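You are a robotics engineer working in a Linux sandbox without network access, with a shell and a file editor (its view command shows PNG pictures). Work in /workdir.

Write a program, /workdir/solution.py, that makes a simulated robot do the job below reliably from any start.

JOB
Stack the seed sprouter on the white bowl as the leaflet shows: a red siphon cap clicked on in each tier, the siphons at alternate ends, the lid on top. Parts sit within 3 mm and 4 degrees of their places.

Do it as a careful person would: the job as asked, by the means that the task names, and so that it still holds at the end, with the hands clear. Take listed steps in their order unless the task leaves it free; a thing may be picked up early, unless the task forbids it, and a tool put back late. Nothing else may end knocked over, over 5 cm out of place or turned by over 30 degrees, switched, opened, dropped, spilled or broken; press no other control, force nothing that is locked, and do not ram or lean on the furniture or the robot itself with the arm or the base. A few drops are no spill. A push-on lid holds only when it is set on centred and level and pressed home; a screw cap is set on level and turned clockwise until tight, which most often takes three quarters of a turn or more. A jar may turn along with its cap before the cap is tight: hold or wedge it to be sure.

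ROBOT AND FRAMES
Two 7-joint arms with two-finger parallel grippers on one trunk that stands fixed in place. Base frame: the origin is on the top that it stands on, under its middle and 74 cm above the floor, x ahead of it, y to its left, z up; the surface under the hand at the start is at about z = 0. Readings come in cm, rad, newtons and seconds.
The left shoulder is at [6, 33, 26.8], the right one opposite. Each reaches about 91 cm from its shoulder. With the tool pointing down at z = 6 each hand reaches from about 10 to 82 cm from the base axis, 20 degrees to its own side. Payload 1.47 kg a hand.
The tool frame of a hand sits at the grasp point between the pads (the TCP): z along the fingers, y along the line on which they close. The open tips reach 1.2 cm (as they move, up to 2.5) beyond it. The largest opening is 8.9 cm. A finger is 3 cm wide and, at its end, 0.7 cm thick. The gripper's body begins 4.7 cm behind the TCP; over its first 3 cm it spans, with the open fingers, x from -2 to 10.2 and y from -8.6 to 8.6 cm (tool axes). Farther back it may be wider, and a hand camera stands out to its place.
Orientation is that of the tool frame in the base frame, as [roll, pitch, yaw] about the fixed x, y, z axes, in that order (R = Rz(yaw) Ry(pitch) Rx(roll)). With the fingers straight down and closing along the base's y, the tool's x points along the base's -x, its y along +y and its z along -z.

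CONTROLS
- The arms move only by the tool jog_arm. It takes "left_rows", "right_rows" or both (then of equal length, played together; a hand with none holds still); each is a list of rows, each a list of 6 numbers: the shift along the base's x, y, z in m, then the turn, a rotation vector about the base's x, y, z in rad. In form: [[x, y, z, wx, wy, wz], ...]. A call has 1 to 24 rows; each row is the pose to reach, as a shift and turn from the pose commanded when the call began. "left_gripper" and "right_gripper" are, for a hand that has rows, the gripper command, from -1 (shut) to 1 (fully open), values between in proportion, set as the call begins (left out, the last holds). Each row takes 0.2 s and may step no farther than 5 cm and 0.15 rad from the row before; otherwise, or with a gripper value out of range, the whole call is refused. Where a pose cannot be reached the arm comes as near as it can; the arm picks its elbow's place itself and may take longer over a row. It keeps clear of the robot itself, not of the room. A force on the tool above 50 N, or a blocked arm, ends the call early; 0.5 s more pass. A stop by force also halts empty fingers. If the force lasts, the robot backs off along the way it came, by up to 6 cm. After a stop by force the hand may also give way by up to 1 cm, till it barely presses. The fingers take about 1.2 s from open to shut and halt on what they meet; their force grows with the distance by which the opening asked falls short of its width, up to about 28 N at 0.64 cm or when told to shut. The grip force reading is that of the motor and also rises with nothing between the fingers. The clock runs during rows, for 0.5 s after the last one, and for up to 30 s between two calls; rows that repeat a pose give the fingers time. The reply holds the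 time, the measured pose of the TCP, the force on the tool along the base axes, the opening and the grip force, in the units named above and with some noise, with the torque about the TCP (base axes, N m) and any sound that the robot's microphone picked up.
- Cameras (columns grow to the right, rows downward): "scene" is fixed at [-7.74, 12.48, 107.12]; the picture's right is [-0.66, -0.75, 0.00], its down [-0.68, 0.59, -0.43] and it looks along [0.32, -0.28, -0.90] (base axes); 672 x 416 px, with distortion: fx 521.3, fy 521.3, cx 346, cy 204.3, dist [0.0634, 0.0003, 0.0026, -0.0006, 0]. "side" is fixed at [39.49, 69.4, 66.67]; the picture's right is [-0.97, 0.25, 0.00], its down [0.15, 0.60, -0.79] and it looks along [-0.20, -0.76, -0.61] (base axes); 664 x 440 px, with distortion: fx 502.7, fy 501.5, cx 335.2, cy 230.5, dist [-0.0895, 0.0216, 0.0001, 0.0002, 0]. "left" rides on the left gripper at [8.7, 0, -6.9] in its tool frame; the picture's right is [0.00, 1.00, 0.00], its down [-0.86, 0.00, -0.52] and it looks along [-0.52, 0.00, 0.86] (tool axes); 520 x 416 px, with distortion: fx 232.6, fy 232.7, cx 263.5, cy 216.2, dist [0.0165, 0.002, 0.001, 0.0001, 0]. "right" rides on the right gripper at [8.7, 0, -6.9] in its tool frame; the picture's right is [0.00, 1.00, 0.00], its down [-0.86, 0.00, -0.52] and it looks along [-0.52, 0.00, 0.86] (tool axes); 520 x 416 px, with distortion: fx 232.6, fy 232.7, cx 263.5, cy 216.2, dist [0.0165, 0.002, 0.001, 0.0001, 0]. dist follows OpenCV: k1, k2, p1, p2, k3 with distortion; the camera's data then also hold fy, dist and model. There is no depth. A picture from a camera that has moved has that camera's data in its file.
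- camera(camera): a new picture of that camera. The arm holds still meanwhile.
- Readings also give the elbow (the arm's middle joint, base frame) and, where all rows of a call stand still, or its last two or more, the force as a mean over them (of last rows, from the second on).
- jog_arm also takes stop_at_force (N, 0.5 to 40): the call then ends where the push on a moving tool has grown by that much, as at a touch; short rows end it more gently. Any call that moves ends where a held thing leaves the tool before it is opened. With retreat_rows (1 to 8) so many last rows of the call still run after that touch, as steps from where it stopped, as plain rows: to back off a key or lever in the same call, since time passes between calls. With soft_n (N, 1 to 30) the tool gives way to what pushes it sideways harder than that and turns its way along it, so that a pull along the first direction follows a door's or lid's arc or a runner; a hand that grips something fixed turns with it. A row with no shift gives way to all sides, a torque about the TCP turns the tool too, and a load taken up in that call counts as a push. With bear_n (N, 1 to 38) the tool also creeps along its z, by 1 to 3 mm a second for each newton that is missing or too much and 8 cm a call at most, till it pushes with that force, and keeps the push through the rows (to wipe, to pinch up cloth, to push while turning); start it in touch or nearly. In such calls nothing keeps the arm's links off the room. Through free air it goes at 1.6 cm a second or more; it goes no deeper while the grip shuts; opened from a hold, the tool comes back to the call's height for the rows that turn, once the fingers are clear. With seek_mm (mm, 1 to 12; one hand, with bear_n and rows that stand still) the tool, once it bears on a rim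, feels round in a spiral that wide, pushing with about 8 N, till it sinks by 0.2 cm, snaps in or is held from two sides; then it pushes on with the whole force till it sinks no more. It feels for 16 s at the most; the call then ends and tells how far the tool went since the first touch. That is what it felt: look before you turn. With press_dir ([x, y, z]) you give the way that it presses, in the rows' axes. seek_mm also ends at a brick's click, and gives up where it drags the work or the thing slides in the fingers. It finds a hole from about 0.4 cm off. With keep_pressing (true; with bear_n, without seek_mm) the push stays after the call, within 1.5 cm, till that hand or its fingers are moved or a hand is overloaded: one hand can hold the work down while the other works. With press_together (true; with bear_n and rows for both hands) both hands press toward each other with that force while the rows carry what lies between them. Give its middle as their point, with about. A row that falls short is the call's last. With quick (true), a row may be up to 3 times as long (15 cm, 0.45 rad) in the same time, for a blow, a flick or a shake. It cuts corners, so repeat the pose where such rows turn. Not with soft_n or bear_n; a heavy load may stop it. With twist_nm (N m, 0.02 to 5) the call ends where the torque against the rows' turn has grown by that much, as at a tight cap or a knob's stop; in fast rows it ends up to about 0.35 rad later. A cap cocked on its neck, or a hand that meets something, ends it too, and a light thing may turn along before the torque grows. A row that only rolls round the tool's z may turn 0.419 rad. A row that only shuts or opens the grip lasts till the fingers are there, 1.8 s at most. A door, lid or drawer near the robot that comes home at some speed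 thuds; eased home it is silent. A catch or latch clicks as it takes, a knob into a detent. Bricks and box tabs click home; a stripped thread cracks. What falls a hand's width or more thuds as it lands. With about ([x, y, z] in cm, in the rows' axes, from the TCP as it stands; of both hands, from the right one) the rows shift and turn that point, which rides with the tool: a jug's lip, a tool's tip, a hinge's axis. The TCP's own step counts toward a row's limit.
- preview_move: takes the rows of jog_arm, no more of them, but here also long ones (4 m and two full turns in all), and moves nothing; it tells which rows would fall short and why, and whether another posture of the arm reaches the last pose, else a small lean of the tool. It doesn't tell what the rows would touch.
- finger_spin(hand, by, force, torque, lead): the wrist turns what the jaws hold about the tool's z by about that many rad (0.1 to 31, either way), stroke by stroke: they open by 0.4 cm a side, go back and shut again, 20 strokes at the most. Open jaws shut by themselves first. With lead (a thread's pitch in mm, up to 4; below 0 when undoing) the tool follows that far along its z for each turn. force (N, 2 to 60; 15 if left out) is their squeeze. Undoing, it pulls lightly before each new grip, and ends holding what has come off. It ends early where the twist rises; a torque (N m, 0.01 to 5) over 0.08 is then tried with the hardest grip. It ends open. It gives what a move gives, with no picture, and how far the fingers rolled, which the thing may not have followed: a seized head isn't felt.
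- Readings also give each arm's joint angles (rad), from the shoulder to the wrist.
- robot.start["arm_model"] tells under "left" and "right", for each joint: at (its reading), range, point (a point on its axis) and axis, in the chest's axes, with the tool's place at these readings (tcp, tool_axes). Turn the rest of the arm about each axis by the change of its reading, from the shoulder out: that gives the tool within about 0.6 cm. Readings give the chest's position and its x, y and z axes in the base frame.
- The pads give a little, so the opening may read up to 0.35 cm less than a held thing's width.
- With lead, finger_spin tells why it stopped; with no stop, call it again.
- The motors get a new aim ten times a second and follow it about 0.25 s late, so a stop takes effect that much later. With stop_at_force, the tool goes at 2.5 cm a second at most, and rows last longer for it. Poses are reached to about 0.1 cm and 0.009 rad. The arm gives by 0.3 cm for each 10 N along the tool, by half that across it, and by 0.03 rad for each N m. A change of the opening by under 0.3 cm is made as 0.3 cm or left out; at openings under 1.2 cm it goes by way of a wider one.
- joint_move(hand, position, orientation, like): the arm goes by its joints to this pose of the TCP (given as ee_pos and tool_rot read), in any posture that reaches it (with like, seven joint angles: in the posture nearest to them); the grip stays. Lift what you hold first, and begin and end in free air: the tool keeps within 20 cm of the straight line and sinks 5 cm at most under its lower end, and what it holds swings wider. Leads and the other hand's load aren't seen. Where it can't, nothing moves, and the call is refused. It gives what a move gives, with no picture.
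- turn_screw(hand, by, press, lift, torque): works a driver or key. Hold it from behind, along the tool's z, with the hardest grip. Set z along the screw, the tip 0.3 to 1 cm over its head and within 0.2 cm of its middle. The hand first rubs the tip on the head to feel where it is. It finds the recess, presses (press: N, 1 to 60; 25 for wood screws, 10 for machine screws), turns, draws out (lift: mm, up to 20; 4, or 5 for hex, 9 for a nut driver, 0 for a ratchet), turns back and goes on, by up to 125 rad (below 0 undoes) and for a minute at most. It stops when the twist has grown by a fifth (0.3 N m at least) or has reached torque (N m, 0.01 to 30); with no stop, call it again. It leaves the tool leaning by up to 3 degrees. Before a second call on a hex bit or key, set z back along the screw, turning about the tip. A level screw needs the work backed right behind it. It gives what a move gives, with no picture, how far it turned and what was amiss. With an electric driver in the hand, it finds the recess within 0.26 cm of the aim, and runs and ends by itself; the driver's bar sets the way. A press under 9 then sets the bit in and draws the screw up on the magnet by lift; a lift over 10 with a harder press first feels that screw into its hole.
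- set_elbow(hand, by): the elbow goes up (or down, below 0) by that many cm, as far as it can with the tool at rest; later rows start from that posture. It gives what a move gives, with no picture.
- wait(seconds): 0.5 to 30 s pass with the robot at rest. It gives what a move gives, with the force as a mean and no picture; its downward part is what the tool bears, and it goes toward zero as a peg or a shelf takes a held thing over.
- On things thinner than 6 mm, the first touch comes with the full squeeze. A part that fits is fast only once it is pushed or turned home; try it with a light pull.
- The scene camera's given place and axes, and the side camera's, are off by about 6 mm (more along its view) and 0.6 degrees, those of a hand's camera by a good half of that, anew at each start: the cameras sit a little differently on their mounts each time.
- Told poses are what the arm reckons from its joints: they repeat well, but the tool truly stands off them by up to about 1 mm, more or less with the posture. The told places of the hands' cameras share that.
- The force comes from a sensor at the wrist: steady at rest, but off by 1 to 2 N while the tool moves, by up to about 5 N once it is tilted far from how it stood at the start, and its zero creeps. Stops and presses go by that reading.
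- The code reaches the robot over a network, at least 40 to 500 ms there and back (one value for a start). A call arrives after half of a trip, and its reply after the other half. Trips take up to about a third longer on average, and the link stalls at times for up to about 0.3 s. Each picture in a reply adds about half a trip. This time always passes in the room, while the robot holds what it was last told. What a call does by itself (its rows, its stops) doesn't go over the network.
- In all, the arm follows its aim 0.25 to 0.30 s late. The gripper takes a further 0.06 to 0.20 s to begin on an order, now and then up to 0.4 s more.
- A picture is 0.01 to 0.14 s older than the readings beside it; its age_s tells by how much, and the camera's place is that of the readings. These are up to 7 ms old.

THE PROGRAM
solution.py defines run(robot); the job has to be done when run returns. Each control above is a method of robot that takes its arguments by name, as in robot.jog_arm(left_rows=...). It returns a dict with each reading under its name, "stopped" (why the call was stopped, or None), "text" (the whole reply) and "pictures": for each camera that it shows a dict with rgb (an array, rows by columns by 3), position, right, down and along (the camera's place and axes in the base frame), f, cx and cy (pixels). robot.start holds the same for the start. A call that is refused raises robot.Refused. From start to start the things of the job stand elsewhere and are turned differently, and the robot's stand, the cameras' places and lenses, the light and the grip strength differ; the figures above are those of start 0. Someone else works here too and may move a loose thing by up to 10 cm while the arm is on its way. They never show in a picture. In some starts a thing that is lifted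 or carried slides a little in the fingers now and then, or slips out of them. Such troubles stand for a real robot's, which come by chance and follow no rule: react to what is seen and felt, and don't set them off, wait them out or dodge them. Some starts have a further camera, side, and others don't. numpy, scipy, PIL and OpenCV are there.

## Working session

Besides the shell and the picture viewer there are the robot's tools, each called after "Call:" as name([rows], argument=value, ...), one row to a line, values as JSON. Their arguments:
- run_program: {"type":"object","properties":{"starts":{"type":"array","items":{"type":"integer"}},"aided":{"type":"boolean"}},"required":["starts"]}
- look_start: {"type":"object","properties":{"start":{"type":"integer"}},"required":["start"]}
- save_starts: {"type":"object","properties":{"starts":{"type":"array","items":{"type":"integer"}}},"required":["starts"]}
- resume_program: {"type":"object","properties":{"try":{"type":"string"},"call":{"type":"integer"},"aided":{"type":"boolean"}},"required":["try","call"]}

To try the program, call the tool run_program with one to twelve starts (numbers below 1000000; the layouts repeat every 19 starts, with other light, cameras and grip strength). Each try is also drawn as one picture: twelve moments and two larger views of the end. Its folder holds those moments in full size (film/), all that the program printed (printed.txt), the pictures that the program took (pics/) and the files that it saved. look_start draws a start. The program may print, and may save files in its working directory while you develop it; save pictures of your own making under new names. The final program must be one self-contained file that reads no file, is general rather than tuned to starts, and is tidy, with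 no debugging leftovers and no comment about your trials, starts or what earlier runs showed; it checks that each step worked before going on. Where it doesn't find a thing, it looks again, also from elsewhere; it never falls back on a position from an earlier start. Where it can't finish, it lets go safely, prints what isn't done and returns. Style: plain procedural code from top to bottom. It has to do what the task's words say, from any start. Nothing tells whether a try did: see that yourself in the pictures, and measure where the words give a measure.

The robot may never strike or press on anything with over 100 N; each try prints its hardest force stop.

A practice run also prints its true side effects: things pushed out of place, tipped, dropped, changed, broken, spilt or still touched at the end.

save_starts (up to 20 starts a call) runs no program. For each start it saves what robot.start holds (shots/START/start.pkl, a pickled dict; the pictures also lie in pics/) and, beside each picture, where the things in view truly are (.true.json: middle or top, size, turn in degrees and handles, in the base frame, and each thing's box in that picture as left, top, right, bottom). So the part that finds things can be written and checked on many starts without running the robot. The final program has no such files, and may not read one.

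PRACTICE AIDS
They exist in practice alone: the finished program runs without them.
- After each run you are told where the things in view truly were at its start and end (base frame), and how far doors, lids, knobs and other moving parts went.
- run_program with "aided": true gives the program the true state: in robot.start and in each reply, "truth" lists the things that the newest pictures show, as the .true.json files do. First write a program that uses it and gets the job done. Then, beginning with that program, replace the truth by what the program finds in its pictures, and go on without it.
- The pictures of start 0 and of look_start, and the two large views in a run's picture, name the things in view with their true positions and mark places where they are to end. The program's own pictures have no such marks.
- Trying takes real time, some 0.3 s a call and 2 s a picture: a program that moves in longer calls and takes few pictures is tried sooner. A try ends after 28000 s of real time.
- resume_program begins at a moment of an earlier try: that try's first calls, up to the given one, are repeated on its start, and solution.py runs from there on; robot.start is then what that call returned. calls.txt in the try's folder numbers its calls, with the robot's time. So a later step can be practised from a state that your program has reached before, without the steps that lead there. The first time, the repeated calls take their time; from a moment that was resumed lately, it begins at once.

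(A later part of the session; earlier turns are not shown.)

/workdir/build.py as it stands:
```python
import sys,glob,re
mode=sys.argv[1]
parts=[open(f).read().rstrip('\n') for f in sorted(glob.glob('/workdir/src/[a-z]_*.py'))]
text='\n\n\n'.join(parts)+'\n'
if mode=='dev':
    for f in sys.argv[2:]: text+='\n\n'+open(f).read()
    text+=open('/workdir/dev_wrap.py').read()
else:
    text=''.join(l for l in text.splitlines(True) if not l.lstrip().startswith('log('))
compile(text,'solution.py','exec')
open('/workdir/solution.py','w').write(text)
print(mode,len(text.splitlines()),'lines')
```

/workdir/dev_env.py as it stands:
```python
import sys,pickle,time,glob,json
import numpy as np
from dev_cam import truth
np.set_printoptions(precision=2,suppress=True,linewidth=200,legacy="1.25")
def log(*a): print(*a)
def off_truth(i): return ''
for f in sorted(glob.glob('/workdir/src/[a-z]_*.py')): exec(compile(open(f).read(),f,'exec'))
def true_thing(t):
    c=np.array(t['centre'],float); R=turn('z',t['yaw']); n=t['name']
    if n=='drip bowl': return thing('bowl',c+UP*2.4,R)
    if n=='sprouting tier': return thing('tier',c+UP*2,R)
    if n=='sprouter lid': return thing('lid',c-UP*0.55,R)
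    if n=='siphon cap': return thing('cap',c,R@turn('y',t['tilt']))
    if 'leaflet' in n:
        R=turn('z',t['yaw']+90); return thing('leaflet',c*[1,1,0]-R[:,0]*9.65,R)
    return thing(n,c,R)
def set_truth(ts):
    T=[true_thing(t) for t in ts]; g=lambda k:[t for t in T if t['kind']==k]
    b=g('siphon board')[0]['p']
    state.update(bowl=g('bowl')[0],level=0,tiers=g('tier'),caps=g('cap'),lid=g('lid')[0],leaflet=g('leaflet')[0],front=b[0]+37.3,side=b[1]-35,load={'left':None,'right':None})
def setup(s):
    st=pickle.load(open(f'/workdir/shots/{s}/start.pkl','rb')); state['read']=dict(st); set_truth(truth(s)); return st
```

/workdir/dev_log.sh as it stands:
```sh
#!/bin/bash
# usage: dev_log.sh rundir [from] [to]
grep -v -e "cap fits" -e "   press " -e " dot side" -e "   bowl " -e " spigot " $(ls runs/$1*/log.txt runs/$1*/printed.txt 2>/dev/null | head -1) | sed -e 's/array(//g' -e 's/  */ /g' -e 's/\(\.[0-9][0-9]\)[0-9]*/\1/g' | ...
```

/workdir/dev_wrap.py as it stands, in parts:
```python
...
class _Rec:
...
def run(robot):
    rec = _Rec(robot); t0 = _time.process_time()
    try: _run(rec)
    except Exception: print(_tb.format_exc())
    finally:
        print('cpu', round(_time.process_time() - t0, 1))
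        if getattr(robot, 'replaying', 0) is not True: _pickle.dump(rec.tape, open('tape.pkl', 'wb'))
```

```bash
cd /workdir && python - <<'E'
s=open('dev_wrap.py').read()
s=s.replace("    rec = _Rec(robot); t0 = _time.process_time()\n","""    rec = _Rec(robot); t0 = _time.process_time()
    try:
        import signal as _sg
        def _late(*a): raise TimeoutError('dev watchdog')
        _sg.signal(_sg.SIGPROF, _late); _sg.setitimer(_sg.ITIMER_PROF, 400)
    except Exception as e: print('no watchdog', e)
""")
open('dev_wrap.py','w').write(s)
E
(timeout 500 python dev_plan.py 0 1 2 3 4 5 6 7 8 9 > /tmp/p1.txt 2>&1 &) ; timeout 500 python dev_plan.py 10 11 12 13 14 15 16 17 18 > /tmp/p2.txt 2>&1; sleep 15; cat /tmp/p1.txt /tmp/p2.txt; grep -n "while" src/*.py; python build.py dev
```

```text
0 Tl1.1(2,1) | C0:Sl[-30>-30]1.8(1,1) Dl0.3(1) | Tl0.5(1,2) | C90:Sl[50>-40]2.6(1,3) Dl0.5(1) | Tl0.4(1,2) | C90:Ll[-30>-30e]7.8(1,4) Sl[60>-30]2.0(3,2) Dl0.5(1) | Lidr1.0(2) 3s
1 Tr0.7(1,1) | C90:Lr[0>0]4.8(1,1) Sr[-30>60]3.2(2,2) Dr0.7(3) | Tr0.9(1,1) | C0:Dl1.2(1) | Tl0.6(1,2) | C90:Sl[50>-40]2.2(1,4) Dl0.5(1) | Lidr1.1(1) 2s
2 Tr0.2(1,1) | C90:Sr[-40>50]2.5(2,2) Dr0.6(2) | Tr0.4(1,2) | C90:Lr[-15>-15]5.1(1,2) Sl[-30>60]2.6(1,2) Dl0.5(2) | Tl0.2(1,1) | C180:Ll[-30>60]7.1(2,3) Sl[-30>60]2.3(2,2) Dl1.0(2) | Lidr1.0(1) 4s
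3 Tr0.9(1,1) | C90:Ll[0>0]5.6(1,1) Sl[50>-40]3.4(3,2) Dl0.4(2) | Tl0.5(1,1) | C0:Dl0.3(1) | Tl0.3(2,1) | C90:Sl[-30>60]2.4(2,3) Dl0.5(2) | Lidr1.0(1) 2s
4 Tr0.3(1,1) | C90:Sl[-30>60]2.4(1,2) Dl0.7(2) | Tl0.5(1,2) | C90:Sl[-30>60]1.9(1,3) Dl0.7(2) | Tl0.8(2,2) | C180:Ll[-30>60]6.5(1,3) Sl[-30>60]1.7(3,3) Dl1.2(2) | Lidl0.3(1) 3s
5 Tr0.4(1,1) | C0:Dr0.3(1) | Tr0.3(1,1) | C90:Sr[-40>50]2.9(3,3) Dr0.5(3) | Tl1.5(1,2) | C90:Sl[-30>60]2.1(2,3) Dl0.7(2) | Lidr0.9(1) 2s
6 Tr0.4(1,1) | C90:Sr[-30>60]2.2(2,2) Dr0.6(2) | Tr0.4(2,1) | C90:Sr[-30>60]2.0(2,2) Dr0.6(2) | Tr0.3(1,1) | C90:Sr[-30>60]2.2(1,2) Dr0.6(2) | Lidr0.5(1) 2s
7 Tr0.5(1,1) | C90:Lr[0>0]5.1(2,1) Sr[60>-30]2.6(2,2) Dr0.4(1) | Tr0.3(1,2) | C0:Dl1.3(1) | Tl0.6(2,1) | C90:Sl[-30>60]2.8(2,4) Dl0.8(2) | Lidr0.9(1) 2s
8 Tr0.4(2,1) | C90:Lr[0>0]5.3(1,1) Sr[-30>60]2.8(1,2) Dr0.5(3) | Tr0.5(1,1) | C0:Dl1.1(2) | Tl1.3(2,1) | C90:Sl[60>-30]3.6(2,2) Dl0.5(1) | Lidl0.4(1) 2s
9 Tr0.4(1,1) | C90:Sr[-40>50]2.6(2,2) Dr0.4(2) | Tr0.6(1,1) | C90:Sr[-30>60]2.2(2,2) Dr0.6(2) | Tr0.7(1,1) | C90:Lr[-30>-30]6.3(2,3) Sr[-30>60]2.3(3,3) Dr0.5(2) | Lidr0.5(2) 3s
10 Tr0.3(1,1) | C0:Dl1.3(2) | Tr1.1(2,1) | C90:Lr[-30>-30]5.9(2,1) Sr[-30>60]3.0(2,3) Dr0.6(3) | Tr0.7(1,1) | C90:Ll[-40>-40e]9.7(3,1) Sl[-30>60]2.5(2,4) Dr1.2(4) | Lidr0.7(2) 3s
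11 Tr0.5(2,1) | C90:Lr[0>0]4.2(1,1) Sr[-30>60]2.2(1,3) Dr0.6(2) | Tr0.8(1,1) | C0:Dl1.2(2) | Tl0.5(2,2) | C90:Lr[-30>-30]7.7(1,1) Sr[-30>60]2.3(2,2) Dr0.6(2) | Lidr0.6(1) 3s
12 Tr0.3(1,1) | C0:Dl1.1(1) | Tl0.4(1,2) | C0:Dl0.3(1) | Tl0.3(2,2) | C121:Ll[-15>-15e]7.0(1,1) Ll[-30>1]5.0(2,2) Sr[60>-30]3.5(1,4) Dr0.5(1) | Lidr0.3(3) 2s
13 Tr0.9(1,1) | C0:Dr0.7(1) | Tr0.7(1,1) | C90:Lr[0>0]4.9(1,2) Sr[-40>50]3.2(2,3) Dr0.7(2) | Tl1.1(1,1) | C90:Sl[-30>60]2.8(2,3) Dl0.6(2) | Lidl0.6(3) 3s
14 Tr0.4(1,1) | C90:Sr[-30>60]2.3(2,2) Dr0.8(2) | Tr0.4(1,1) | C0:Dl1.5(2) | Tl0.6(1,1) | C90:Sl[-30>60]2.2(1,3) Dl0.7(2) | Lidr1.0(1) 2s
15 Tr0.6(1,1) | C90:Sr[60>-30]2.1(2,3) Dr0.3(1) | Tr0.3(1,2) | C90:Lr[-15>-15]5.1(2,1) Sr[-30>60]2.9(2,2) Dr0.6(3) | Tl1.9(1,2) | C90:Ll[15>15]5.8(2,1) Sl[-30>60]2.3(2,4) Sl[-15>-15]1.1(2,1) Dr1.1(2) | Lidr0.4(3) 4s
16 Tr0.9(1,1) | C90:Lr[-15>-15]5.7(1,1) Sr[-40>50]2.6(1,3) Dr0.6(2) | Tr0.7(1,1) | C0:Dl1.3(1) | Tl0.4(2,3) | C90:Sr[-30>60]3.4(1,2) Dr0.6(2) | Lidr0.2(1) 2s
17 Tr0.8(1,1) | C90:Lr[0>0]4.5(1,1) Sr[-30>60]2.5(1,3) Dr0.7(2) | Tr0.5(1,2) | C0:Dl1.2(2) | Tl0.7(2,2) | C90:Ll[50>50]7.7(2,2) Sl[-30>60]2.3(2,2) Dl0.6(2) | Lidr1.0(1) 3s
18 Tr0.3(1,1) | C90:Sl[-30>60]4.4(1,4) Dl0.6(2) | Tr1.3(3,1) | C0:Dl2.1(2) | Tl0.9(1,1) | C90:Lr[-30>-30]7.0(1,1) Sr[60>-30]2.0(2,2) Dr0.3(1) | Lidr1.0(1) 2s
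src/g_run.py:66:    while steps and persist(*steps[0][1:]):
dev 1935 lines
```

Call:
run_program(starts=[34,27,30,39,41,42,43,44,45,47,51,52], aided=true)

```text
start 34: the program ran to its end; ended at 1046 s after 650 calls; force stops 0; side effects: none; picture: runs/022_start34/film.png
truly, at the start (base frame, cm): drip bowl middle [29.4, 4.6, 2.4], turned -94.0 degrees; sprouting tier middle [27.5, 20.8, 2.9], turned -177.0 degrees; sprouting tier middle [27.9, 41.4, 2.9], turned 46.0 degrees; sprouting tier middle [34.1, -13.6, 2.9], turned -7.0 degrees; sprouter lid middle [34.5, -29.4, 2.4], turned -30.0 degrees; siphon cap middle [23.0, -7.8, 1.8], turned -33.0 degrees; siphon cap middle [22.9, -15.8, 1.8], turned -128.0 degrees; siphon cap middle [17.1, -21.2, 0.9], turned -83.0 degrees; sprouter leaflet middle [57.8, 3.6, 13.3], turned -89.0 degrees; siphon board middle [30.4, -19.8, 0.5], turned -97.0 degrees; tray board middle [29.9, 31.1, 0.5], turned -88.0 degrees
truly, at the end (base frame, cm): drip bowl middle [29.4, 4.6, 2.4], turned -94.0 degrees; sprouting tier middle [29.4, 4.7, 9.6], turned 86.0 degrees; sprouting tier middle [29.4, 4.6, 13.0], turned -94.0 degrees; sprouting tier middle [29.5, 4.7, 6.2], turned -94.0 degrees; sprouter lid middle [29.5, 4.6, 15.9], turned 86.0 degrees; siphon cap middle [29.1, -0.1, 6.1], turned -35.0 degrees; siphon cap middle [29.8, 9.5, 9.5], turned -156.0 degrees; siphon cap middle [29.1, -0.2, 12.9], turned -131.0 degrees; tray board middle [29.9, 31.1, 0.5], turned -88.0 degrees; siphon board middle [30.4, -19.8, 0.5], turned -97.0 degrees
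The sprouter is stacked.
cpu 19.0

start 27: the program ran to its end; ended at 1155 s after 632 calls; force stops 0; side effects: none; picture: runs/022_start27/film.png
truly, at the start (base frame, cm): drip bowl middle [26.4, 11.2, 2.4], turned -37.0 degrees; sprouting tier middle [26.9, 28.0, 2.9], turned 0.0 degrees; sprouting tier middle [30.4, 46.3, 2.9], turned -162.0 degrees; sprouting tier middle [30.0, -7.1, 2.9], turned 0.0 degrees; sprouter lid middle [29.6, -23.4, 2.4], turned -55.0 degrees; siphon cap middle [19.3, -1.8, 1.8], turned 57.0 degrees; siphon cap middle [17.8, -13.7, 2.0], turned -90.0 degrees; siphon cap middle [10.7, -23.7, 0.9], turned 44.0 degrees; tray board middle [26.9, 34.6, 0.5], turned -90.0 degrees; sprouter leaflet middle [51.0, 11.7, 13.3], turned -92.0 degrees; siphon board middle [27.0, -13.7, 0.5], turned -90.0 degrees
truly, at the end (base frame, cm): drip bowl middle [26.4, 11.2, 2.4], turned -37.0 degrees; sprouting tier middle [26.6, 11.1, 9.6], turned 144.0 degrees; sprouting tier middle [26.6, 11.2, 13.0], turned -36.0 degrees; sprouting tier middle [26.5, 11.1, 6.2], turned -37.0 degrees; sprouter lid middle [26.5, 11.1, 15.9], turned -36.0 degrees; siphon cap middle [30.4, 8.3, 6.1], turned 111.0 degrees; siphon cap middle [22.7, 13.9, 9.5], turned -89.0 degrees; tray board middle [26.9, 34.6, 0.5], turned -90.0 degrees; sprouter leaflet middle [51.0, 11.7, 13.3], turned -92.0 degrees; siphon board middle [27.0, -13.7, 0.5], turned -90.0 degrees
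The sprouter is stacked.
cpu 15.3

start 30: the program ran to its end; ended at 793 s after 612 calls; force stops 0; side effects: none; picture: runs/022_start30/film.png
truly, at the start (base frame, cm): drip bowl middle [25.6, 9.7, 2.4], turned -99.0 degrees; sprouting tier middle [27.2, 27.0, 2.9], turned -5.0 degrees; sprouting tier middle [27.7, 44.7, 2.9], turned -77.0 degrees; sprouting tier middle [31.1, -7.7, 2.9], turned -1.0 degrees; sprouter lid middle [32.0, -24.8, 2.4], turned 12.0 degrees; siphon cap middle [21.0, -6.4, 1.8], turned 60.0 degrees; siphon cap middle [18.8, -14.1, 2.0], turned -91.0 degrees; siphon cap middle [10.9, -21.4, 0.9], turned -134.0 degrees; sprouter leaflet middle [49.7, 21.4, 13.3], turned -90.0 degrees; siphon board middle [28.0, -14.3, 0.5], turned -91.0 degrees; tray board middle [27.8, 33.5, 0.5], turned -95.0 degrees
truly, at the end (base frame, cm): drip bowl middle [25.6, 9.7, 2.4], turned -98.0 degrees; sprouting tier middle [25.7, 9.8, 9.6], turned 82.0 degrees; sprouting tier middle [25.7, 9.7, 13.0], turned -98.0 degrees; sprouting tier middle [25.6, 9.7, 6.2], turned -98.0 degrees; sprouter lid middle [25.7, 9.7, 15.9], turned 82.0 degrees; siphon cap middle [25.0, 4.9, 6.1], turned -49.0 degrees; siphon cap middle [26.4, 14.5, 9.5], turned -38.0 degrees; siphon cap middle [25.0, 4.9, 12.9], turned -174.0 degrees; sprouter leaflet middle [49.7, 21.4, 13.3], turned -90.0 degrees; tray board middle [27.8, 33.5, 0.5], turned -95.0 degrees; siphon board middle [28.0, -14.3, 0.5], turned -91.0 degrees
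The sprouter is stacked.
cpu 13.0

start 39: the program ran to its end; ended at 807 s after 498 calls; force stops 0; side effects: none; picture: runs/022_start39/film.png
truly, at the start (base frame, cm): drip bowl middle [32.2, 5.1, 2.4], turned -122.0 degrees; sprouting tier middle [34.6, 23.4, 2.9], turned -3.0 degrees; sprouting tier middle [35.3, 36.6, 2.9], turned -3.0 degrees; sprouting tier middle [34.9, -12.8, 2.9], turned 0.0 degrees; sprouter lid middle [40.2, -32.6, 2.3], turned 108.0 degrees; siphon cap middle [22.9, -10.1, 1.8], turned -130.0 degrees; siphon cap middle [22.7, -19.4, 2.0], turned -90.0 degrees; siphon cap middle [26.9, -23.8, 1.8], turned -1.0 degrees; sprouter leaflet middle [57.8, 2.5, 13.3], turned -88.0 degrees; siphon board middle [31.9, -19.4, 0.5], turned -90.0 degrees; tray board middle [35.0, 30.0, 0.5], turned -93.0 degrees
truly, at the end (base frame, cm): drip bowl middle [24.8, 6.1, 2.4], turned -122.0 degrees; sprouting tier middle [24.8, 6.0, 9.6], turned 58.0 degrees; sprouting tier middle [24.8, 6.0, 13.0], turned -122.0 degrees; sprouting tier middle [24.8, 6.1, 6.2], turned -122.0 degrees; sprouter lid middle [24.7, 6.0, 15.9], turned -122.0 degrees; siphon cap middle [22.3, 2.0, 6.1], turned -38.0 degrees; siphon cap middle [27.4, 10.1, 9.5], turned -141.0 degrees; siphon cap middle [22.3, 1.9, 12.9], turned -125.0 degrees; tray board middle [35.0, 30.0, 0.5], turned -93.0 degrees; siphon board middle [31.9, -19.4, 0.5], turned -90.0 degrees
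The sprouter is stacked.
cpu 10.9

start 41: the program ran to its end; ended at 637 s after 437 calls; force stops 0; side effects: none; picture: runs/022_start41/film.png
truly, at the start (base frame, cm): drip bowl middle [38.8, -7.0, 2.4], turned -170.0 degrees; sprouting tier middle [34.8, 10.2, 2.9], turned -8.0 degrees; sprouting tier middle [36.9, 30.9, 2.9], turned -105.0 degrees; sprouting tier middle [39.9, -22.8, 2.9], turned 0.0 degrees; sprouter lid middle [43.2, -41.3, 2.4], turned -57.0 degrees; siphon cap middle [29.0, -20.4, 1.8], turned 62.0 degrees; siphon cap middle [27.7, -29.4, 2.0], turned -90.0 degrees; siphon cap middle [20.6, -35.3, 0.9], turned 68.0 degrees; tray board middle [37.8, 19.9, 0.5], turned -93.0 degrees; sprouter leaflet middle [62.8, -2.1, 13.3], turned -90.0 degrees; siphon board middle [36.9, -29.4, 0.5], turned -90.0 degrees
truly, at the end (base frame, cm): drip bowl middle [38.8, -7.0, 2.4], turned -170.0 degrees; sprouting tier middle [38.9, -7.2, 9.6], turned 10.0 degrees; sprouting tier middle [38.8, -7.2, 13.0], turned -170.0 degrees; sprouting tier middle [38.8, -7.1, 6.2], turned -170.0 degrees; sprouter lid middle [38.8, -7.3, 15.9], turned 10.0 degrees; siphon cap middle [34.1, -8.0, 6.1], turned -156.0 degrees; siphon cap middle [43.6, -6.3, 9.5], turned -68.0 degrees; siphon cap middle [34.1, -8.0, 12.9], turned -122.0 degrees; siphon board middle [36.9, -29.4, 0.5], turned -90.0 degrees; tray board middle [37.8, 19.9, 0.5], turned -93.0 degrees
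The sprouter is stacked.
cpu 10.9

start 42: the program ran to its end; ended at 831 s after 500 calls; force stops 0; side effects: none; picture: runs/022_start42/film.png
truly, at the start (base frame, cm): drip bowl middle [33.4, 5.2, 2.4], turned 113.0 degrees; sprouting tier middle [37.0, 22.6, 2.9], turned -2.0 degrees; sprouting tier middle [41.7, 40.7, 2.9], turned 73.0 degrees; sprouting tier middle [39.9, -12.8, 2.9], turned 0.0 degrees; sprouter lid middle [42.6, -28.3, 2.4], turned -82.0 degrees; siphon cap middle [27.6, -9.3, 1.8], turned -87.0 degrees; siphon cap middle [29.5, -17.8, 1.8], turned -26.0 degrees; siphon cap middle [23.1, -21.6, 1.1], turned -171.0 degrees; siphon board middle [36.9, -19.4, 0.5], turned -90.0 degrees; tray board middle [37.3, 29.2, 0.5], turned -92.0 degrees; sprouter leaflet middle [62.5, 13.1, 13.3], turned -92.0 degrees
truly, at the end (base frame, cm): drip bowl middle [33.4, 5.1, 2.4], turned 113.0 degrees; sprouting tier middle [33.5, 5.0, 9.6], turned -67.0 degrees; sprouting tier middle [33.6, 5.0, 13.0], turned 113.0 degrees; sprouting tier middle [33.5, 5.1, 6.2], turned 113.0 degrees; sprouter lid middle [33.6, 5.0, 15.9], turned -67.0 degrees; siphon cap middle [31.6, 9.5, 6.1], turned 121.0 degrees; siphon cap middle [35.4, 0.6, 9.5], turned 126.0 degrees; siphon cap middle [31.7, 9.4, 12.9], turned -69.0 degrees; tray board middle [37.3, 29.2, 0.5], turned -92.0 degrees; siphon board middle [36.9, -19.4, 0.5], turned -90.0 degrees; sprouter leaflet middle [62.5, 13.1, 13.3], turned -92.0 degrees
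The sprouter is stacked.
cpu 12.1

start 43: the program ran to its end; ended at 714 s after 485 calls; force stops 0; side effects: none; picture: runs/022_start43/film.png
truly, at the start (base frame, cm): drip bowl middle [36.8, 4.9, 2.4], turned -73.0 degrees; sprouting tier middle [33.8, 25.0, 2.9], turned 169.0 degrees; sprouting tier middle [44.7, 39.6, 2.9], turned 170.0 degrees; sprouting tier middle [39.9, -12.8, 2.9], turned 0.0 degrees; sprouter lid middle [42.4, -30.6, 2.4], turned 69.0 degrees; siphon cap middle [27.7, -13.4, 2.0], turned -90.0 degrees; siphon cap middle [30.8, -20.3, 1.8], turned 79.0 degrees; siphon cap middle [22.1, -29.7, 0.8], turned 57.0 degrees; tray board middle [39.0, 30.6, 0.5], turned -100.0 degrees; siphon board middle [36.9, -19.4, 0.5], turned -90.0 degrees; sprouter leaflet middle [63.2, 1.0, 13.3], turned -91.0 degrees
truly, at the end (base frame, cm): drip bowl middle [36.8, 4.9, 2.4], turned -73.0 degrees; sprouting tier middle [36.8, 4.9, 9.6], turned 107.0 degrees; sprouting tier middle [36.7, 4.9, 13.0], turned -73.0 degrees; sprouting tier middle [36.8, 4.9, 6.2], turned -73.0 degrees; sprouter lid middle [36.8, 4.9, 15.9], turned 107.0 degrees; siphon cap middle [38.3, 0.3, 6.1], turned -122.0 degrees; siphon cap middle [35.3, 9.5, 9.5], turned -52.0 degrees; siphon cap middle [38.1, 0.3, 12.9], turned -31.0 degrees; tray board middle [39.0, 30.6, 0.5], turned -100.0 degrees; siphon board middle [36.9, -19.4, 0.5], turned -90.0 degrees
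The sprouter is stacked.
cpu 10.4

start 44: the program ran to its end; ended at 787 s after 497 calls; force stops 0; side effects: none; picture: runs/022_start44/film.png
truly, at the start (base frame, cm): drip bowl middle [33.2, -3.4, 2.4], turned -72.0 degrees; sprouting tier middle [32.0, 18.6, 2.9], turned 10.0 degrees; sprouting tier middle [33.2, 30.3, 2.9], turned 10.0 degrees; sprouting tier middle [39.0, -22.3, 2.9], turned 6.0 degrees; sprouter lid middle [38.7, -42.0, 2.3], turned -16.0 degrees; siphon cap middle [28.9, -23.3, 1.8], turned 41.0 degrees; siphon cap middle [28.0, -29.0, 1.8], turned 22.0 degrees; siphon cap middle [19.5, -39.4, 0.9], turned -34.0 degrees; siphon board middle [36.6, -29.2, 0.5], turned -84.0 degrees; sprouter leaflet middle [62.2, -0.7, 13.3], turned -93.0 degrees; tray board middle [34.4, 23.8, 0.5], turned -80.0 degrees
truly, at the end (base frame, cm): drip bowl middle [38.1, -1.7, 2.4], turned -73.0 degrees; sprouting tier middle [38.0, -1.6, 9.6], turned 106.0 degrees; sprouting tier middle [38.1, -1.7, 13.0], turned -74.0 degrees; sprouting tier middle [38.0, -1.6, 6.2], turned -73.0 degrees; sprouter lid middle [38.1, -1.7, 15.9], turned -74.0 degrees; siphon cap middle [39.4, -6.2, 6.1], turned 37.0 degrees; siphon cap middle [36.7, 3.0, 9.5], turned -75.0 degrees; siphon cap middle [39.4, -6.3, 12.9], turned -25.0 degrees; siphon board middle [36.6, -29.2, 0.5], turned -84.0 degrees; tray board middle [34.4, 23.8, 0.5], turned -80.0 degrees
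The sprouter is stacked.
cpu 12.8

start 45: the program ran to its end; ended at 710 s after 486 calls; force stops 0; side effects: none; picture: runs/022_start45/film.png
truly, at the start (base frame, cm): drip bowl middle [34.5, -4.8, 2.4], turned -89.0 degrees; sprouting tier middle [38.2, 12.5, 2.9], turned 25.0 degrees; sprouting tier middle [32.4, 31.3, 2.9], turned 33.0 degrees; sprouting tier middle [39.9, -22.3, 2.9], turned 2.0 degrees; sprouter lid middle [40.7, -44.1, 2.1], turned -36.0 degrees; siphon cap middle [29.0, -17.4, 1.7], turned 67.0 degrees; siphon cap middle [27.9, -29.3, 2.0], turned -88.0 degrees; siphon cap middle [21.7, -36.1, 0.9], turned 56.0 degrees; sprouter leaflet middle [62.7, 0.7, 13.3], turned -90.0 degrees; siphon board middle [37.1, -29.0, 0.5], turned -88.0 degrees; tray board middle [34.9, 20.0, 0.5], turned -86.0 degrees
truly, at the end (base frame, cm): drip bowl middle [34.9, -5.3, 2.4], turned -90.0 degrees; sprouting tier middle [34.9, -5.5, 9.6], turned 90.0 degrees; sprouting tier middle [34.9, -5.6, 13.0], turned -90.0 degrees; sprouting tier middle [34.9, -5.4, 6.2], turned -90.0 degrees; sprouter lid middle [34.9, -5.5, 15.9], turned 90.0 degrees; siphon cap middle [34.9, -10.2, 6.1], turned 22.0 degrees; siphon cap middle [34.9, -0.7, 9.5], turned -67.0 degrees; siphon cap middle [34.9, -10.4, 12.9], turned 140.0 degrees; siphon board middle [37.1, -29.0, 0.5], turned -88.0 degrees; tray board middle [34.9, 20.0, 0.5], turned -86.0 degrees
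The sprouter is stacked.
cpu 11.6

start 47: the program ran to its end; ended at 756 s after 516 calls; force stops 0; side effects: none; picture: runs/022_start47/film.png
truly, at the start (base frame, cm): drip bowl middle [33.0, -4.8, 2.4], turned -54.0 degrees; sprouting tier middle [36.6, 12.5, 2.9], turned -2.0 degrees; sprouting tier middle [45.4, 27.3, 2.9], turned 72.0 degrees; sprouting tier middle [39.9, -22.8, 2.9], turned 0.0 degrees; sprouter lid middle [37.8, -40.4, 2.4], turned -156.0 degrees; siphon cap middle [29.7, -20.1, 1.8], turned -38.0 degrees; siphon cap middle [30.0, -28.5, 1.8], turned 63.0 degrees; siphon cap middle [19.0, -36.2, 0.9], turned -165.0 degrees; siphon board middle [36.9, -29.4, 0.5], turned -90.0 degrees; tray board middle [36.8, 19.1, 0.5], turned -92.0 degrees; sprouter leaflet middle [61.3, -8.2, 13.3], turned -88.0 degrees
truly, at the end (base frame, cm): drip bowl middle [33.0, -4.8, 2.4], turned -54.0 degrees; sprouting tier middle [33.1, -4.8, 9.6], turned 126.0 degrees; sprouting tier middle [33.1, -4.8, 13.0], turned -55.0 degrees; sprouting tier middle [33.0, -4.8, 6.2], turned -54.0 degrees; sprouter lid middle [33.1, -4.8, 15.9], turned -54.0 degrees; siphon cap middle [35.9, -8.7, 6.1], turned 152.0 degrees; siphon cap middle [30.3, -1.0, 9.5], turned 15.0 degrees; siphon cap middle [35.9, -8.7, 12.9], turned 115.0 degrees; siphon board middle [36.9, -29.4, 0.5], turned -90.0 degrees; tray board middle [36.8, 19.1, 0.5], turned -92.0 degrees
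The sprouter is stacked.
cpu 12.5

start 51: the program ran to its end; ended at 757 s after 490 calls; force stops 0; side effects: none; picture: runs/022_start51/film.png
truly, at the start (base frame, cm): drip bowl middle [35.5, 3.7, 2.4], turned 23.0 degrees; sprouting tier middle [39.7, 21.6, 2.9], turned 11.0 degrees; sprouting tier middle [36.2, 37.7, 2.9], turned 126.0 degrees; sprouting tier middle [41.8, -13.5, 2.9], turned -170.0 degrees; sprouter lid middle [42.1, -28.8, 2.4], turned -86.0 degrees; siphon cap middle [27.7, -13.4, 2.0], turned -90.0 degrees; siphon cap middle [30.7, -21.8, 1.8], turned -136.0 degrees; siphon cap middle [20.9, -25.8, 0.9], turned 70.0 degrees; sprouter leaflet middle [62.4, 0.6, 13.3], turned -87.0 degrees; siphon board middle [36.9, -19.4, 0.5], turned -90.0 degrees; tray board middle [38.5, 28.1, 0.5], turned -79.0 degrees
truly, at the end (base frame, cm): drip bowl middle [35.6, 3.7, 2.4], turned 23.0 degrees; sprouting tier middle [35.6, 3.6, 9.6], turned -156.0 degrees; sprouting tier middle [35.6, 3.7, 13.0], turned 24.0 degrees; sprouting tier middle [35.6, 3.6, 6.2], turned 23.0 degrees; sprouter lid middle [35.6, 3.8, 15.9], turned 24.0 degrees; siphon cap middle [40.0, 5.5, 6.1], turned 157.0 degrees; siphon cap middle [31.2, 1.7, 9.5], turned 8.0 degrees; siphon cap middle [40.0, 5.6, 12.9], turned -51.0 degrees; tray board middle [38.5, 28.1, 0.5], turned -79.0 degrees; siphon board middle [36.9, -19.4, 0.5], turned -90.0 degrees
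The sprouter is stacked.
cpu 11.7

start 52: the program ran to its end; ended at 708 s after 431 calls; force stops 0; side effects: none; picture: runs/022_start52/film.png
truly, at the start (base frame, cm): drip bowl middle [27.2, -4.8, 2.4], turned 41.0 degrees; sprouting tier middle [33.1, 12.8, 2.9], turned -3.0 degrees; sprouting tier middle [31.8, 30.9, 2.9], turned 8.0 degrees; sprouting tier middle [36.6, -23.0, 2.9], turned 94.0 degrees; sprouter lid middle [39.6, -42.7, 2.3], turned 134.0 degrees; siphon cap middle [25.2, -24.3, 1.8], turned -7.0 degrees; siphon cap middle [22.7, -29.4, 2.0], turned -90.0 degrees; siphon cap middle [24.2, -37.5, 1.8], turned 52.0 degrees; sprouter leaflet middle [56.0, -4.6, 13.3], turned -90.0 degrees; siphon board middle [31.9, -29.4, 0.5], turned -90.0 degrees; tray board middle [33.5, 19.4, 0.5], turned -93.0 degrees
truly, at the end (base frame, cm): drip bowl middle [27.2, -4.8, 2.4], turned 41.0 degrees; sprouting tier middle [27.2, -4.9, 9.6], turned -139.0 degrees; sprouting tier middle [27.2, -4.8, 13.0], turned 41.0 degrees; sprouting tier middle [27.2, -4.8, 6.2], turned 41.0 degrees; sprouter lid middle [27.2, -4.7, 15.9], turned -139.0 degrees; siphon cap middle [30.8, -1.6, 6.1], turned -16.0 degrees; siphon cap middle [23.6, -8.0, 9.5], turned -104.0 degrees; siphon cap middle [30.8, -1.7, 12.9], turned -14.0 degrees; siphon board middle [31.9, -29.4, 0.5], turned -90.0 degrees; tray board middle [33.5, 19.4, 0.5], turned -93.0 degrees; sprouter leaflet middle [56.0, -4.6, 13.3], turned -90.0 degrees
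The sprouter is stacked.
cpu 9.6
```

```bash
cd /workdir && cat > dev_sum.py <<'E'
import sys,glob,re
for d in sorted(glob.glob('/workdir/runs/%s*'%sys.argv[1])):
    out=[]
    try: L=open(d+'/log.txt').read().splitlines()
    except OSError: continue
    for l in L:
        if re.search(r'STEP \w+ [1-9]|STOPPED|LEANT|REFUSED|NO PATH|OFF POSTURE',l): out.append(re.sub(r'\s+',' ',l)[:90])
    print(d.split('/')[-1],'; '.join(out))
E
python dev_sum.py 022; python dev_sum.py 019 | cut -c1-400; W=170 ./dev_log.sh 022_start45 | grep -E "STEP|stack |nest|lowered|in hand|mount|seek|touch"
```

```text
022_start27 [155 278s] STEP fit_siphon 1 level 1
022_start30 
022_start34 [431 690s] STEP fit_siphon 1 level 3; [543 883s] STEP fit_siphon 2 level 3
022_start39 [33 48s] STEP get_ready 1 level 0; [163 258s] OFF POSTURE right [ 1.05 0.02 -0.06 2.43 -0.57 1.03 2.41] [ 0.7 0.02 0.29 2.43 
022_start41 [432 629s] OFF POSTURE right [ 1.03 0.03 -0.02 2.04 -0.48 1.37 2.22] [ 0.72 0.03 0.29 2.04
022_start42 
022_start43 
022_start44 [23 34s] STEP get_ready 1 level 0
022_start45 [159 232s] STEP fit_siphon 1 level 1; [211 317s] STEP fit_siphon 2 level 1
022_start47 [145 213s] STOPPED jog_arm stopped in row 4 (right hand): the held thing left the tool; th; [157 228s] STEP fit_siphon 1 level 1
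022_start51 
022_start52 
019_start10 [206 301s] STEP fit_siphon 1 level 2; [554 830s] OFF POSTURE right [ 1.5 0.01 -0.02 2.06 -0.5 1.35 2.19] [ 1.14 0.01 0.34 2.06 -
019_start11 [53 77s] STOPPED joint_move stopped (right hand): the arm was blocked; the commanded pose ; [53 77s] LEANT the right forearm leant on something, up to 29 N
019_start12 
019_start15 [377 627s] STEP fit_siphon 1 level 3; [413 685s] STEP fit_siphon 2 level 3; [446 735s] STEP fit_siphon 3 level 3; [501 821s] STEP fit_siphon 4 level 3; [534 876s] STEP fit_siphon 5 level 3; [570 934s] STEP fit_siphon 6 level 3; [603 988s] STEP fit_siphon 7 level 3; [655 1071s] STEP fit_siphon 8 level 3; [688 1127s] STEP fit_siphon 9 level 3; [719 1178s] STEP fit_siphon 10 level 3; [752
019_start2 [18 28s] STEP get_ready 1 level 0; [480 744s] OFF POSTURE right [ 0.26 -0.01 -0.07 2.51 -0.71 0.89 2.29] [ 0.58 -0. -0.39 2.5
019_start23 
019_start38 [17 25s] STEP get_ready 1 level 0
019_start8 [55 94s] STOPPED joint_move stopped (right hand): the arm was blocked; the commanded pose ; [55 94s] LEANT the right forearm leant on something, up to 30 N
[0 0s] STEP get_ready 0 level 0
[33 42s] mount right [ 0.01 0.14 -0.4 ] [-0.06 -0.11 0.27] bias 0.02 [0.05 0.11 0.05 0.05 0.07 0.07] [34.5 -4.74 4.81] arm 0.02
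[54 73s] mount left [-0.02 0.17 0.49] [-0.01 0.25 -0.17] bias 0.14 [0.12 0.09 0.07 0.08 0.16 0.06] [34.47 -4.81 4.81] arm 0.03
[54 73s] STEP stack_tier 0 level 0
[68 98s] lowered [-0.02 -0.01 0.02] [-0.2 0.3 -0.4] False
[74 107s] stack [34.49 -4.78 4.84] -88.22 shift [0.02 0.03 0.03] found 0.95 0.04 tilt 0.0 ERR [-0.01 0.02 0.04] yaw 1 tilt 0
[80 113s] in hand [2. 4.86 0.44] shift [ 0. -0. -0.04] turn [-0.24 -0.13 0.03] found 1.0 0.08 ERR [-0.04 0.01 -0.05] yaw 0 tilt 0
[84 120s] lowered [0.07 0.05 0.32] [0. 0.2 0.2] True
[84 120s] nest -0.08 [-0.11, -0.01, 0.01]
[90 127s] on stack tier [ 0.01 -0.01 -0.02] yaw 0.1 tilt 0.56 found 0.93 0.04 ERR [-0.02 -0.01 0.02] yaw -0 tilt 0
[90 127s] STEP fit_siphon 0 level 1
[106 151s] lowered [ 0.05 -0.08 0.07] [ 3.3 -0.3 -0.1] False
[113 166s] lowered [ 0.01 -0.03 0.81] [-6.3 0.2 3.8] True
[131 192s] lowered [0.02 0.01 0.07] [0.3 0.3 0.1] False
[137 199s] stack [34.5 -4.85 8.2 ] -88.04 shift [ 0.03 -0.05 -0.02] found 1.0 0.02 tilt 0.04 ERR [ 0.01 -0.04 -0. ] yaw -0 tilt 0
[143 205s] cap in hand [-0. -0. 0.] found 0.0 ERR [ 0.02 -0.04 -5.16] yaw 0 tilt 2
[153 224s] stack [34.5 -4.83 8.21] -88.07 shift [-0.01 0.02 0.01] found 0.93 0.02 tilt 0.03 ERR [-0. -0.03 0.01] yaw -0 tilt 0
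[159 232s] STEP fit_siphon 1 level 1
[179 260s] lowered [0.01 0.01 0. ] [0.4 0.1 0.1] False
[185 268s] stack [34.49 -4.89 8.23] -88.43 shift [-0.01 -0.07 0.02] found 0.93 0.02 tilt 0.04 ERR [-0.01 -0.1 0.03] yaw -0 tilt 0
[190 274s] cap in hand [-0.1 0.01 -0.07] found 1.0 ERR [-0.07 0.06 -0.16] yaw 0 tilt 0
[195 282s] lowered [-0.03 0.03 1.2 ] [0.4 0.6 0.4] True
[195 282s] cap touch [-0.03 0.03 0.8 ] [0.4 0.6 0.4]
[196 300s] seek [ 0.08 -0.42 -0.13] [5.1 0.9 8. ]
[202 308s] stack [34.74 -4.73 8.24] -90.02 shift [0.26 0.16 0.01] found 0.63 0.02 tilt 0.06 ERR [-0.06 0.66 0.04] yaw -0 tilt 0
[205 311s] stack [34.74 -5.38 8.28] -89.93 shift [-0. -0.65 0.04] found 1.0 0.02 tilt 0.03 ERR [-0.06 0.02 0.08] yaw 0 tilt 0
[211 317s] STEP fit_siphon 2 level 1
[215 322s] stack [34.78 -5.36 8.19] -89.62 shift [ 0.04 0.02 -0.09] found 1.0 0.02 tilt 0.06 ERR [-0.02 0.04 -0.01] yaw 0 tilt 0
[221 331s] lowered [-0.03 0.02 0.65] [0.1 0.4 0.4] True
[230 344s] stack [34.81 -5.33 8.21] -89.62 shift [0.03 0.03 0.02] found 0.96 0.02 tilt 0.03 ERR [ 0.01 -0.03 0.01] yaw 0 tilt 0
[230 344s] STEP stack_tier 0 level 1
[244 368s] lowered [-0.04 0.02 0.06] [ 0.5 0.1 -0.1] False
[251 377s] stack [34.76 -5.39 8.23] -89.78 shift [-0.05 -0.06 0.02] found 1.0 0.04 tilt 0.01 ERR [-0.04 -0.09 0.03] yaw 0 tilt 0
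[257 384s] in hand [1.92 4.88 0.51] shift [-0.04 0.02 0.01] turn [-0.01 -0.4 0.17] found 1.0 0.08 ERR [-0.04 0.05 0.05] yaw 0 tilt 1
[261 390s] lowered [ 0.01 -0.09 0.38] [0.3 0.4 1.3] True
[261 390s] nest -0.02 [0.13, 0.09, -0.01]
[267 398s] on stack tier [-0.06 -0.05 -0.01] yaw 0.12 tilt 0.32 found 0.97 0.04 ERR [0.01 0.04 0.03] yaw 0 tilt 0
[267 398s] STEP fit_siphon 0 level 2
[282 419s] lowered [-0.07 -0.04 0.09] [ 0.1 -0.3 0.4] False
[289 428s] stack [34.79 -5.53 11.63] 90.32 shift [-0.02 -0.07 0.01] found 0.94 0.02 tilt 0.04 ERR [-0.01 -0.03 0.03] yaw 0 tilt 0
[295 434s] cap in hand [-0.06 0.01 -0.05] found 1.0 ERR [-0.05 -0.01 -0.01] yaw 0 tilt 0
[299 441s] lowered [ 0. -0.03 0.44] [0.6 0.2 0.3] True
[299 441s] cap touch [ 0. -0.03 0.04] [0.6 0.2 0.3]
[305 448s] stack [34.8 -5.57 11.66] 89.98 shift [ 0.01 -0.04 0.02] found 0.96 0.02 tilt 0.02 ERR [ 0. -0.07 0.06] yaw -0 tilt 0
[310 456s] lowered [ 0.04 -0.06 0.6 ] [0.3 0.8 0.3] True
[324 475s] stack [34.83 -5.52 11.64] 89.9 shift [ 0.03 0.05 -0.02] found 0.97 0.02 tilt 0.04 ERR [-0.07 -0.02 0.04] yaw -0 tilt 0
[324 475s] STEP stack_tier 0 level 2
[333 492s] lowered [ 0.03 0.04 -0.02] [ 0.9 0.3 -0.2] False
[339 501s] stack [34.81 -5.57 11.63] 89.82 shift [-0.02 -0.05 -0.01] found 1.0 0.04 tilt 0.01 ERR [-0.09 -0.07 0.03] yaw -0 tilt 0
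[345 507s] in hand [ 1.95 -4.83 0.43] shift [-0.02 0.03 -0.01] turn [-0.04 0.18 0.02] found 1.0 0.07 ERR [-0.02 -0. 0.04] yaw -0 tilt 0
[350 513s] lowered [0.05 0.02 0.39] [ 0.7 -0.2 0.5] True
[350 513s] nest -0.01 [0.03, 0.08, -0.02]
[356 520s] on stack tier [-0.1 0.01 -0.01] yaw 0.12 tilt 0.26 found 1.0 0.03 ERR [-0.08 0.02 0.02] yaw -0 tilt 0
[356 520s] STEP fit_siphon 0 level 3
[376 552s] lowered [-0.02 -0.02 -0.05] [ 0.9 0.3 -0.2] False
[385 570s] lowered [0.12 0.05 0.67] [ 0.3 -0.9 0.9] True
[406 598s] lowered [-0.04 0.03 -0.03] [ 0.6 -0.1 0. ] False
[412 606s] stack [34.84 -5.51 15.04] -90.18 shift [ 0.02 -0.03 0.01] found 0.94 0.02 tilt 0.04 ERR [-0.06 -0.01 0.04] yaw -0 tilt 0
[418 612s] cap in hand [-0.09 0.01 -0.07] found 1.0 ERR [-0.07 -0.02 -0.05] yaw 0 tilt 0
[424 621s] lowered [ 0.06 -0.04 0.42] [0.7 0.2 0.5] True
[424 621s] cap touch [ 0.06 -0.04 0.02] [0.7 0.2 0.5]
[430 628s] stack [34.84 -5.62 15.03] -90.05 shift [ 0.01 -0.12 -0.01] found 0.96 0.02 tilt 0.07 ERR [-0.06 -0.03 0.03] yaw -0 tilt 0
[436 638s] lowered [ 0.07 -0.04 0.63] [-0.2 0.3 0.3] True
[448 653s] stack [34.83 -5.62 15.05] -89.89 shift [-0.01 0.01 0.02] found 1.0 0.02 tilt 0.03 ERR [-0.07 -0.02 0.05] yaw 0 tilt 0
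[448 653s] STEP close_lid 0 level 3
[462 676s] lowered [-0.04 -0.08 -0.02] [-0.7 0.1 0.1] False
[468 685s] stack [34.91 -5.56 15.02] -89.66 shift [ 0.07 0.05 -0.03] found 0.95 0.03 tilt 0.02 ERR [0.01 0.04 0.02] yaw 0 tilt 0
[474 692s] in hand [-0.09 -0.04 2.86] shift [-0.03 -0.04 0.04] turn [-0.12 -0.33 -0.25] found 0.9 0.03 ERR [-0.03 0.08 -0.08] yaw -179 tilt 0
[478 699s] lowered [-0.04 0.05 0.32] [0. 0.9 0. ] True
[478 699s] nest -0.08 [-0.2, 0.02, 0.01]
[484 706s] on stack lid [-0.09 -0.08 -0.07] yaw -0.82 tilt 1.2 found 0.83 0.05 ERR [-0.09 0.03 -0.1 ] yaw 180 tilt 0
```

```bash
cd /workdir && W=170 ./dev_log.sh 022_start41 | grep -E "STEP|stack |nest|in hand|mount|seek|touch"
```

```text
[0 0s] STEP get_ready 0 level 0
[29 39s] mount right [-0.12 -0.06 -0.1 ] [-0.11 -0.07 0.3 ] bias 0.25 [0.06 0.08 0.07 0.15 0.06 0.07] [38.8 -6.99 4.81] arm 0.01
[50 71s] mount left [-0.27 0.29 0.08] [-0.08 0.06 -0.14] bias 0.13 [0.07 0.1 0.08 0.04 0.05 0.06] [38.8 -7.03 4.82] arm 0.03
[50 71s] STEP stack_tier 0 level 0
[71 114s] stack [38.83 -7.07 4.84] -169.49 shift [ 0.04 -0.04 0.02] found 1.0 0.04 tilt 0.06 ERR [ 0.03 -0.07 0.04] yaw 1 tilt 0
[74 118s] in hand [2.02 4.83 0.34] shift [ 0.02 -0.03 -0.1 ] turn [0.19 0.09 0.03] found 0.96 0.08 ERR [ 0.04 -0.02 0.05] yaw 0 tilt 0
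[78 124s] nest 0.02 [0.05, -0.06, 0.0]
[84 132s] on stack tier [ 0.01 0.04 -0.03] yaw -0.11 tilt 0.16 found 1.0 0.03 ERR [ 0.03 -0.01 0.01] yaw 0 tilt 0
[84 132s] STEP fit_siphon 0 level 1
[160 248s] stack [38.86 -7.1 8.19] -169.63 shift [ 0.03 0.01 -0.01] found 1.0 0.02 tilt 0.07 ERR [ 0.06 0. -0.01] yaw 0 tilt 0
[166 254s] cap in hand [-0.06 0. -0.04] found 1.0 ERR [ 0.01 -0.01 -0.1 ] yaw 0 tilt 0
[172 264s] cap touch [ 0.05 -0.01 0.07] [-0.1 0. 0.7]
[178 270s] stack [38.76 -7.12 8.19] -169.62 shift [-0.1 -0.02 -0.01] found 1.0 0.02 tilt 0.05 ERR [-0.04 -0.02 -0.01] yaw 0 tilt 0
[196 296s] stack [38.82 -7.14 8.19] -169.59 shift [ 0.06 -0.02 0.01] found 1.0 0.02 tilt 0.04 ERR [ 0.02 -0.04 -0.01] yaw 0 tilt 0
[196 296s] STEP stack_tier 0 level 1
[214 321s] stack [38.79 -7.14 8.17] -169.52 shift [-0.03 -0. -0.03] found 1.0 0.04 tilt 0.05 ERR [-0.01 -0.04 -0.03] yaw 0 tilt 0
[220 328s] in hand [1.98 4.85 0.42] shift [ 0.01 -0.01 -0.03] turn [0.14 0.13 0.05] found 0.99 0.08 ERR [ 0.02 -0.07 0.02] yaw -0 tilt 0
[223 333s] nest 0.05 [0.0, -0.07, -0.01]
[229 340s] on stack tier [0.06 0.02 0.02] yaw -0.4 tilt 0.26 found 1.0 0.04 ERR [-0.04 -0.01 -0.01] yaw 0 tilt 0
[229 340s] STEP fit_siphon 0 level 2
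[247 364s] stack [38.87 -7.09 11.59] 10.12 shift [ 0.02 0.02 -0. ] found 1.0 0.02 tilt 0.04 ERR [-0.03 0.01 -0.01] yaw 0 tilt 0
[253 370s] cap in hand [-0.04 0.01 -0.03] found 1.0 ERR [-0. -0.02 0.01] yaw 0 tilt 0
[259 379s] cap touch [ 0.01 -0.03 0.1 ] [-0.5 -0.3 0.3]
[265 386s] stack [38.88 -7.11 11.57] 10.05 shift [ 0.01 -0.02 -0.01] found 1.0 0.02 tilt 0.02 ERR [-0.02 -0.01 -0.03] yaw 0 tilt 0
[282 410s] stack [38.93 -7.14 11.6 ] 10.12 shift [ 0.05 -0.03 0.02] found 1.0 0.02 tilt 0.04 ERR [ 0.03 -0.04 -0. ] yaw 0 tilt 0
[282 410s] STEP stack_tier 0 level 2
[297 433s] stack [38.92 -7.16 11.59] 10.1 shift [-0.02 -0.02 -0.01] found 1.0 0.04 tilt 0.07 ERR [ 0.02 -0.06 -0.01] yaw 0 tilt 0
[301 438s] in hand [2.02 4.85 0.46] shift [ 0.01 -0.01 -0.05] turn [0.09 0.25 0.01] found 0.98 0.08 ERR [0.01 0. 0.02] yaw -0 tilt 0
[305 444s] nest 0.02 [0.11, -0.04, -0.02]
[311 452s] on stack tier [-0.02 -0.04 -0.02] yaw -0.29 tilt 0.35 found 1.0 0.04 ERR [ 0.05 -0.02 -0.03] yaw -0 tilt 0
[311 452s] STEP fit_siphon 0 level 3
[364 534s] stack [38.92 -7.13 14.97] -170.35 shift [-0.01 -0.01 0. ] found 1.0 0.02 tilt 0.03 ERR [ 0.02 -0.03 -0.03] yaw -0 tilt 0
[370 540s] cap in hand [-0.07 0. -0.05] found 1.0 ERR [ 0.07 0.01 -0.02] yaw 0 tilt 0
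[376 548s] cap touch [-0. -0.03 0.11] [-0.1 -0.4 0.8]
[382 555s] stack [38.91 -7.16 14.98] -170.25 shift [-0.01 -0.02 0.01] found 1.0 0.02 tilt 0.08 ERR [ 0.01 -0.06 -0.02] yaw -0 tilt 0
[402 582s] stack [38.89 -7.24 14.97] -170.03 shift [-0.02 -0.09 -0.01] found 1.0 0.02 tilt 0.03 ERR [-0.01 -0.04 -0.03] yaw -0 tilt 0
[402 582s] STEP close_lid 0 level 3
[419 610s] stack [38.88 -7.2 14.95] -169.96 shift [-0.01 0.05 -0.02] found 1.0 0.03 tilt 0.02 ERR [-0.02 0. -0.05] yaw 0 tilt 0
[425 618s] in hand [-0.15 0. 2.79] shift [-0.17 0. -0.05] turn [-0. 1.83 -1.49] found 0.77 0.07 ERR [-0.04 0.18 0.06] yaw -178 tilt 1
[429 624s] nest 0.25 [0.02, -0.11, 0.09]
[435 632s] on stack lid [0.08 0.08 0.03] yaw -0.56 tilt 0.72 found 0.91 0.04 ERR [ 0.01 0. -0.06] yaw 179 tilt 0
```

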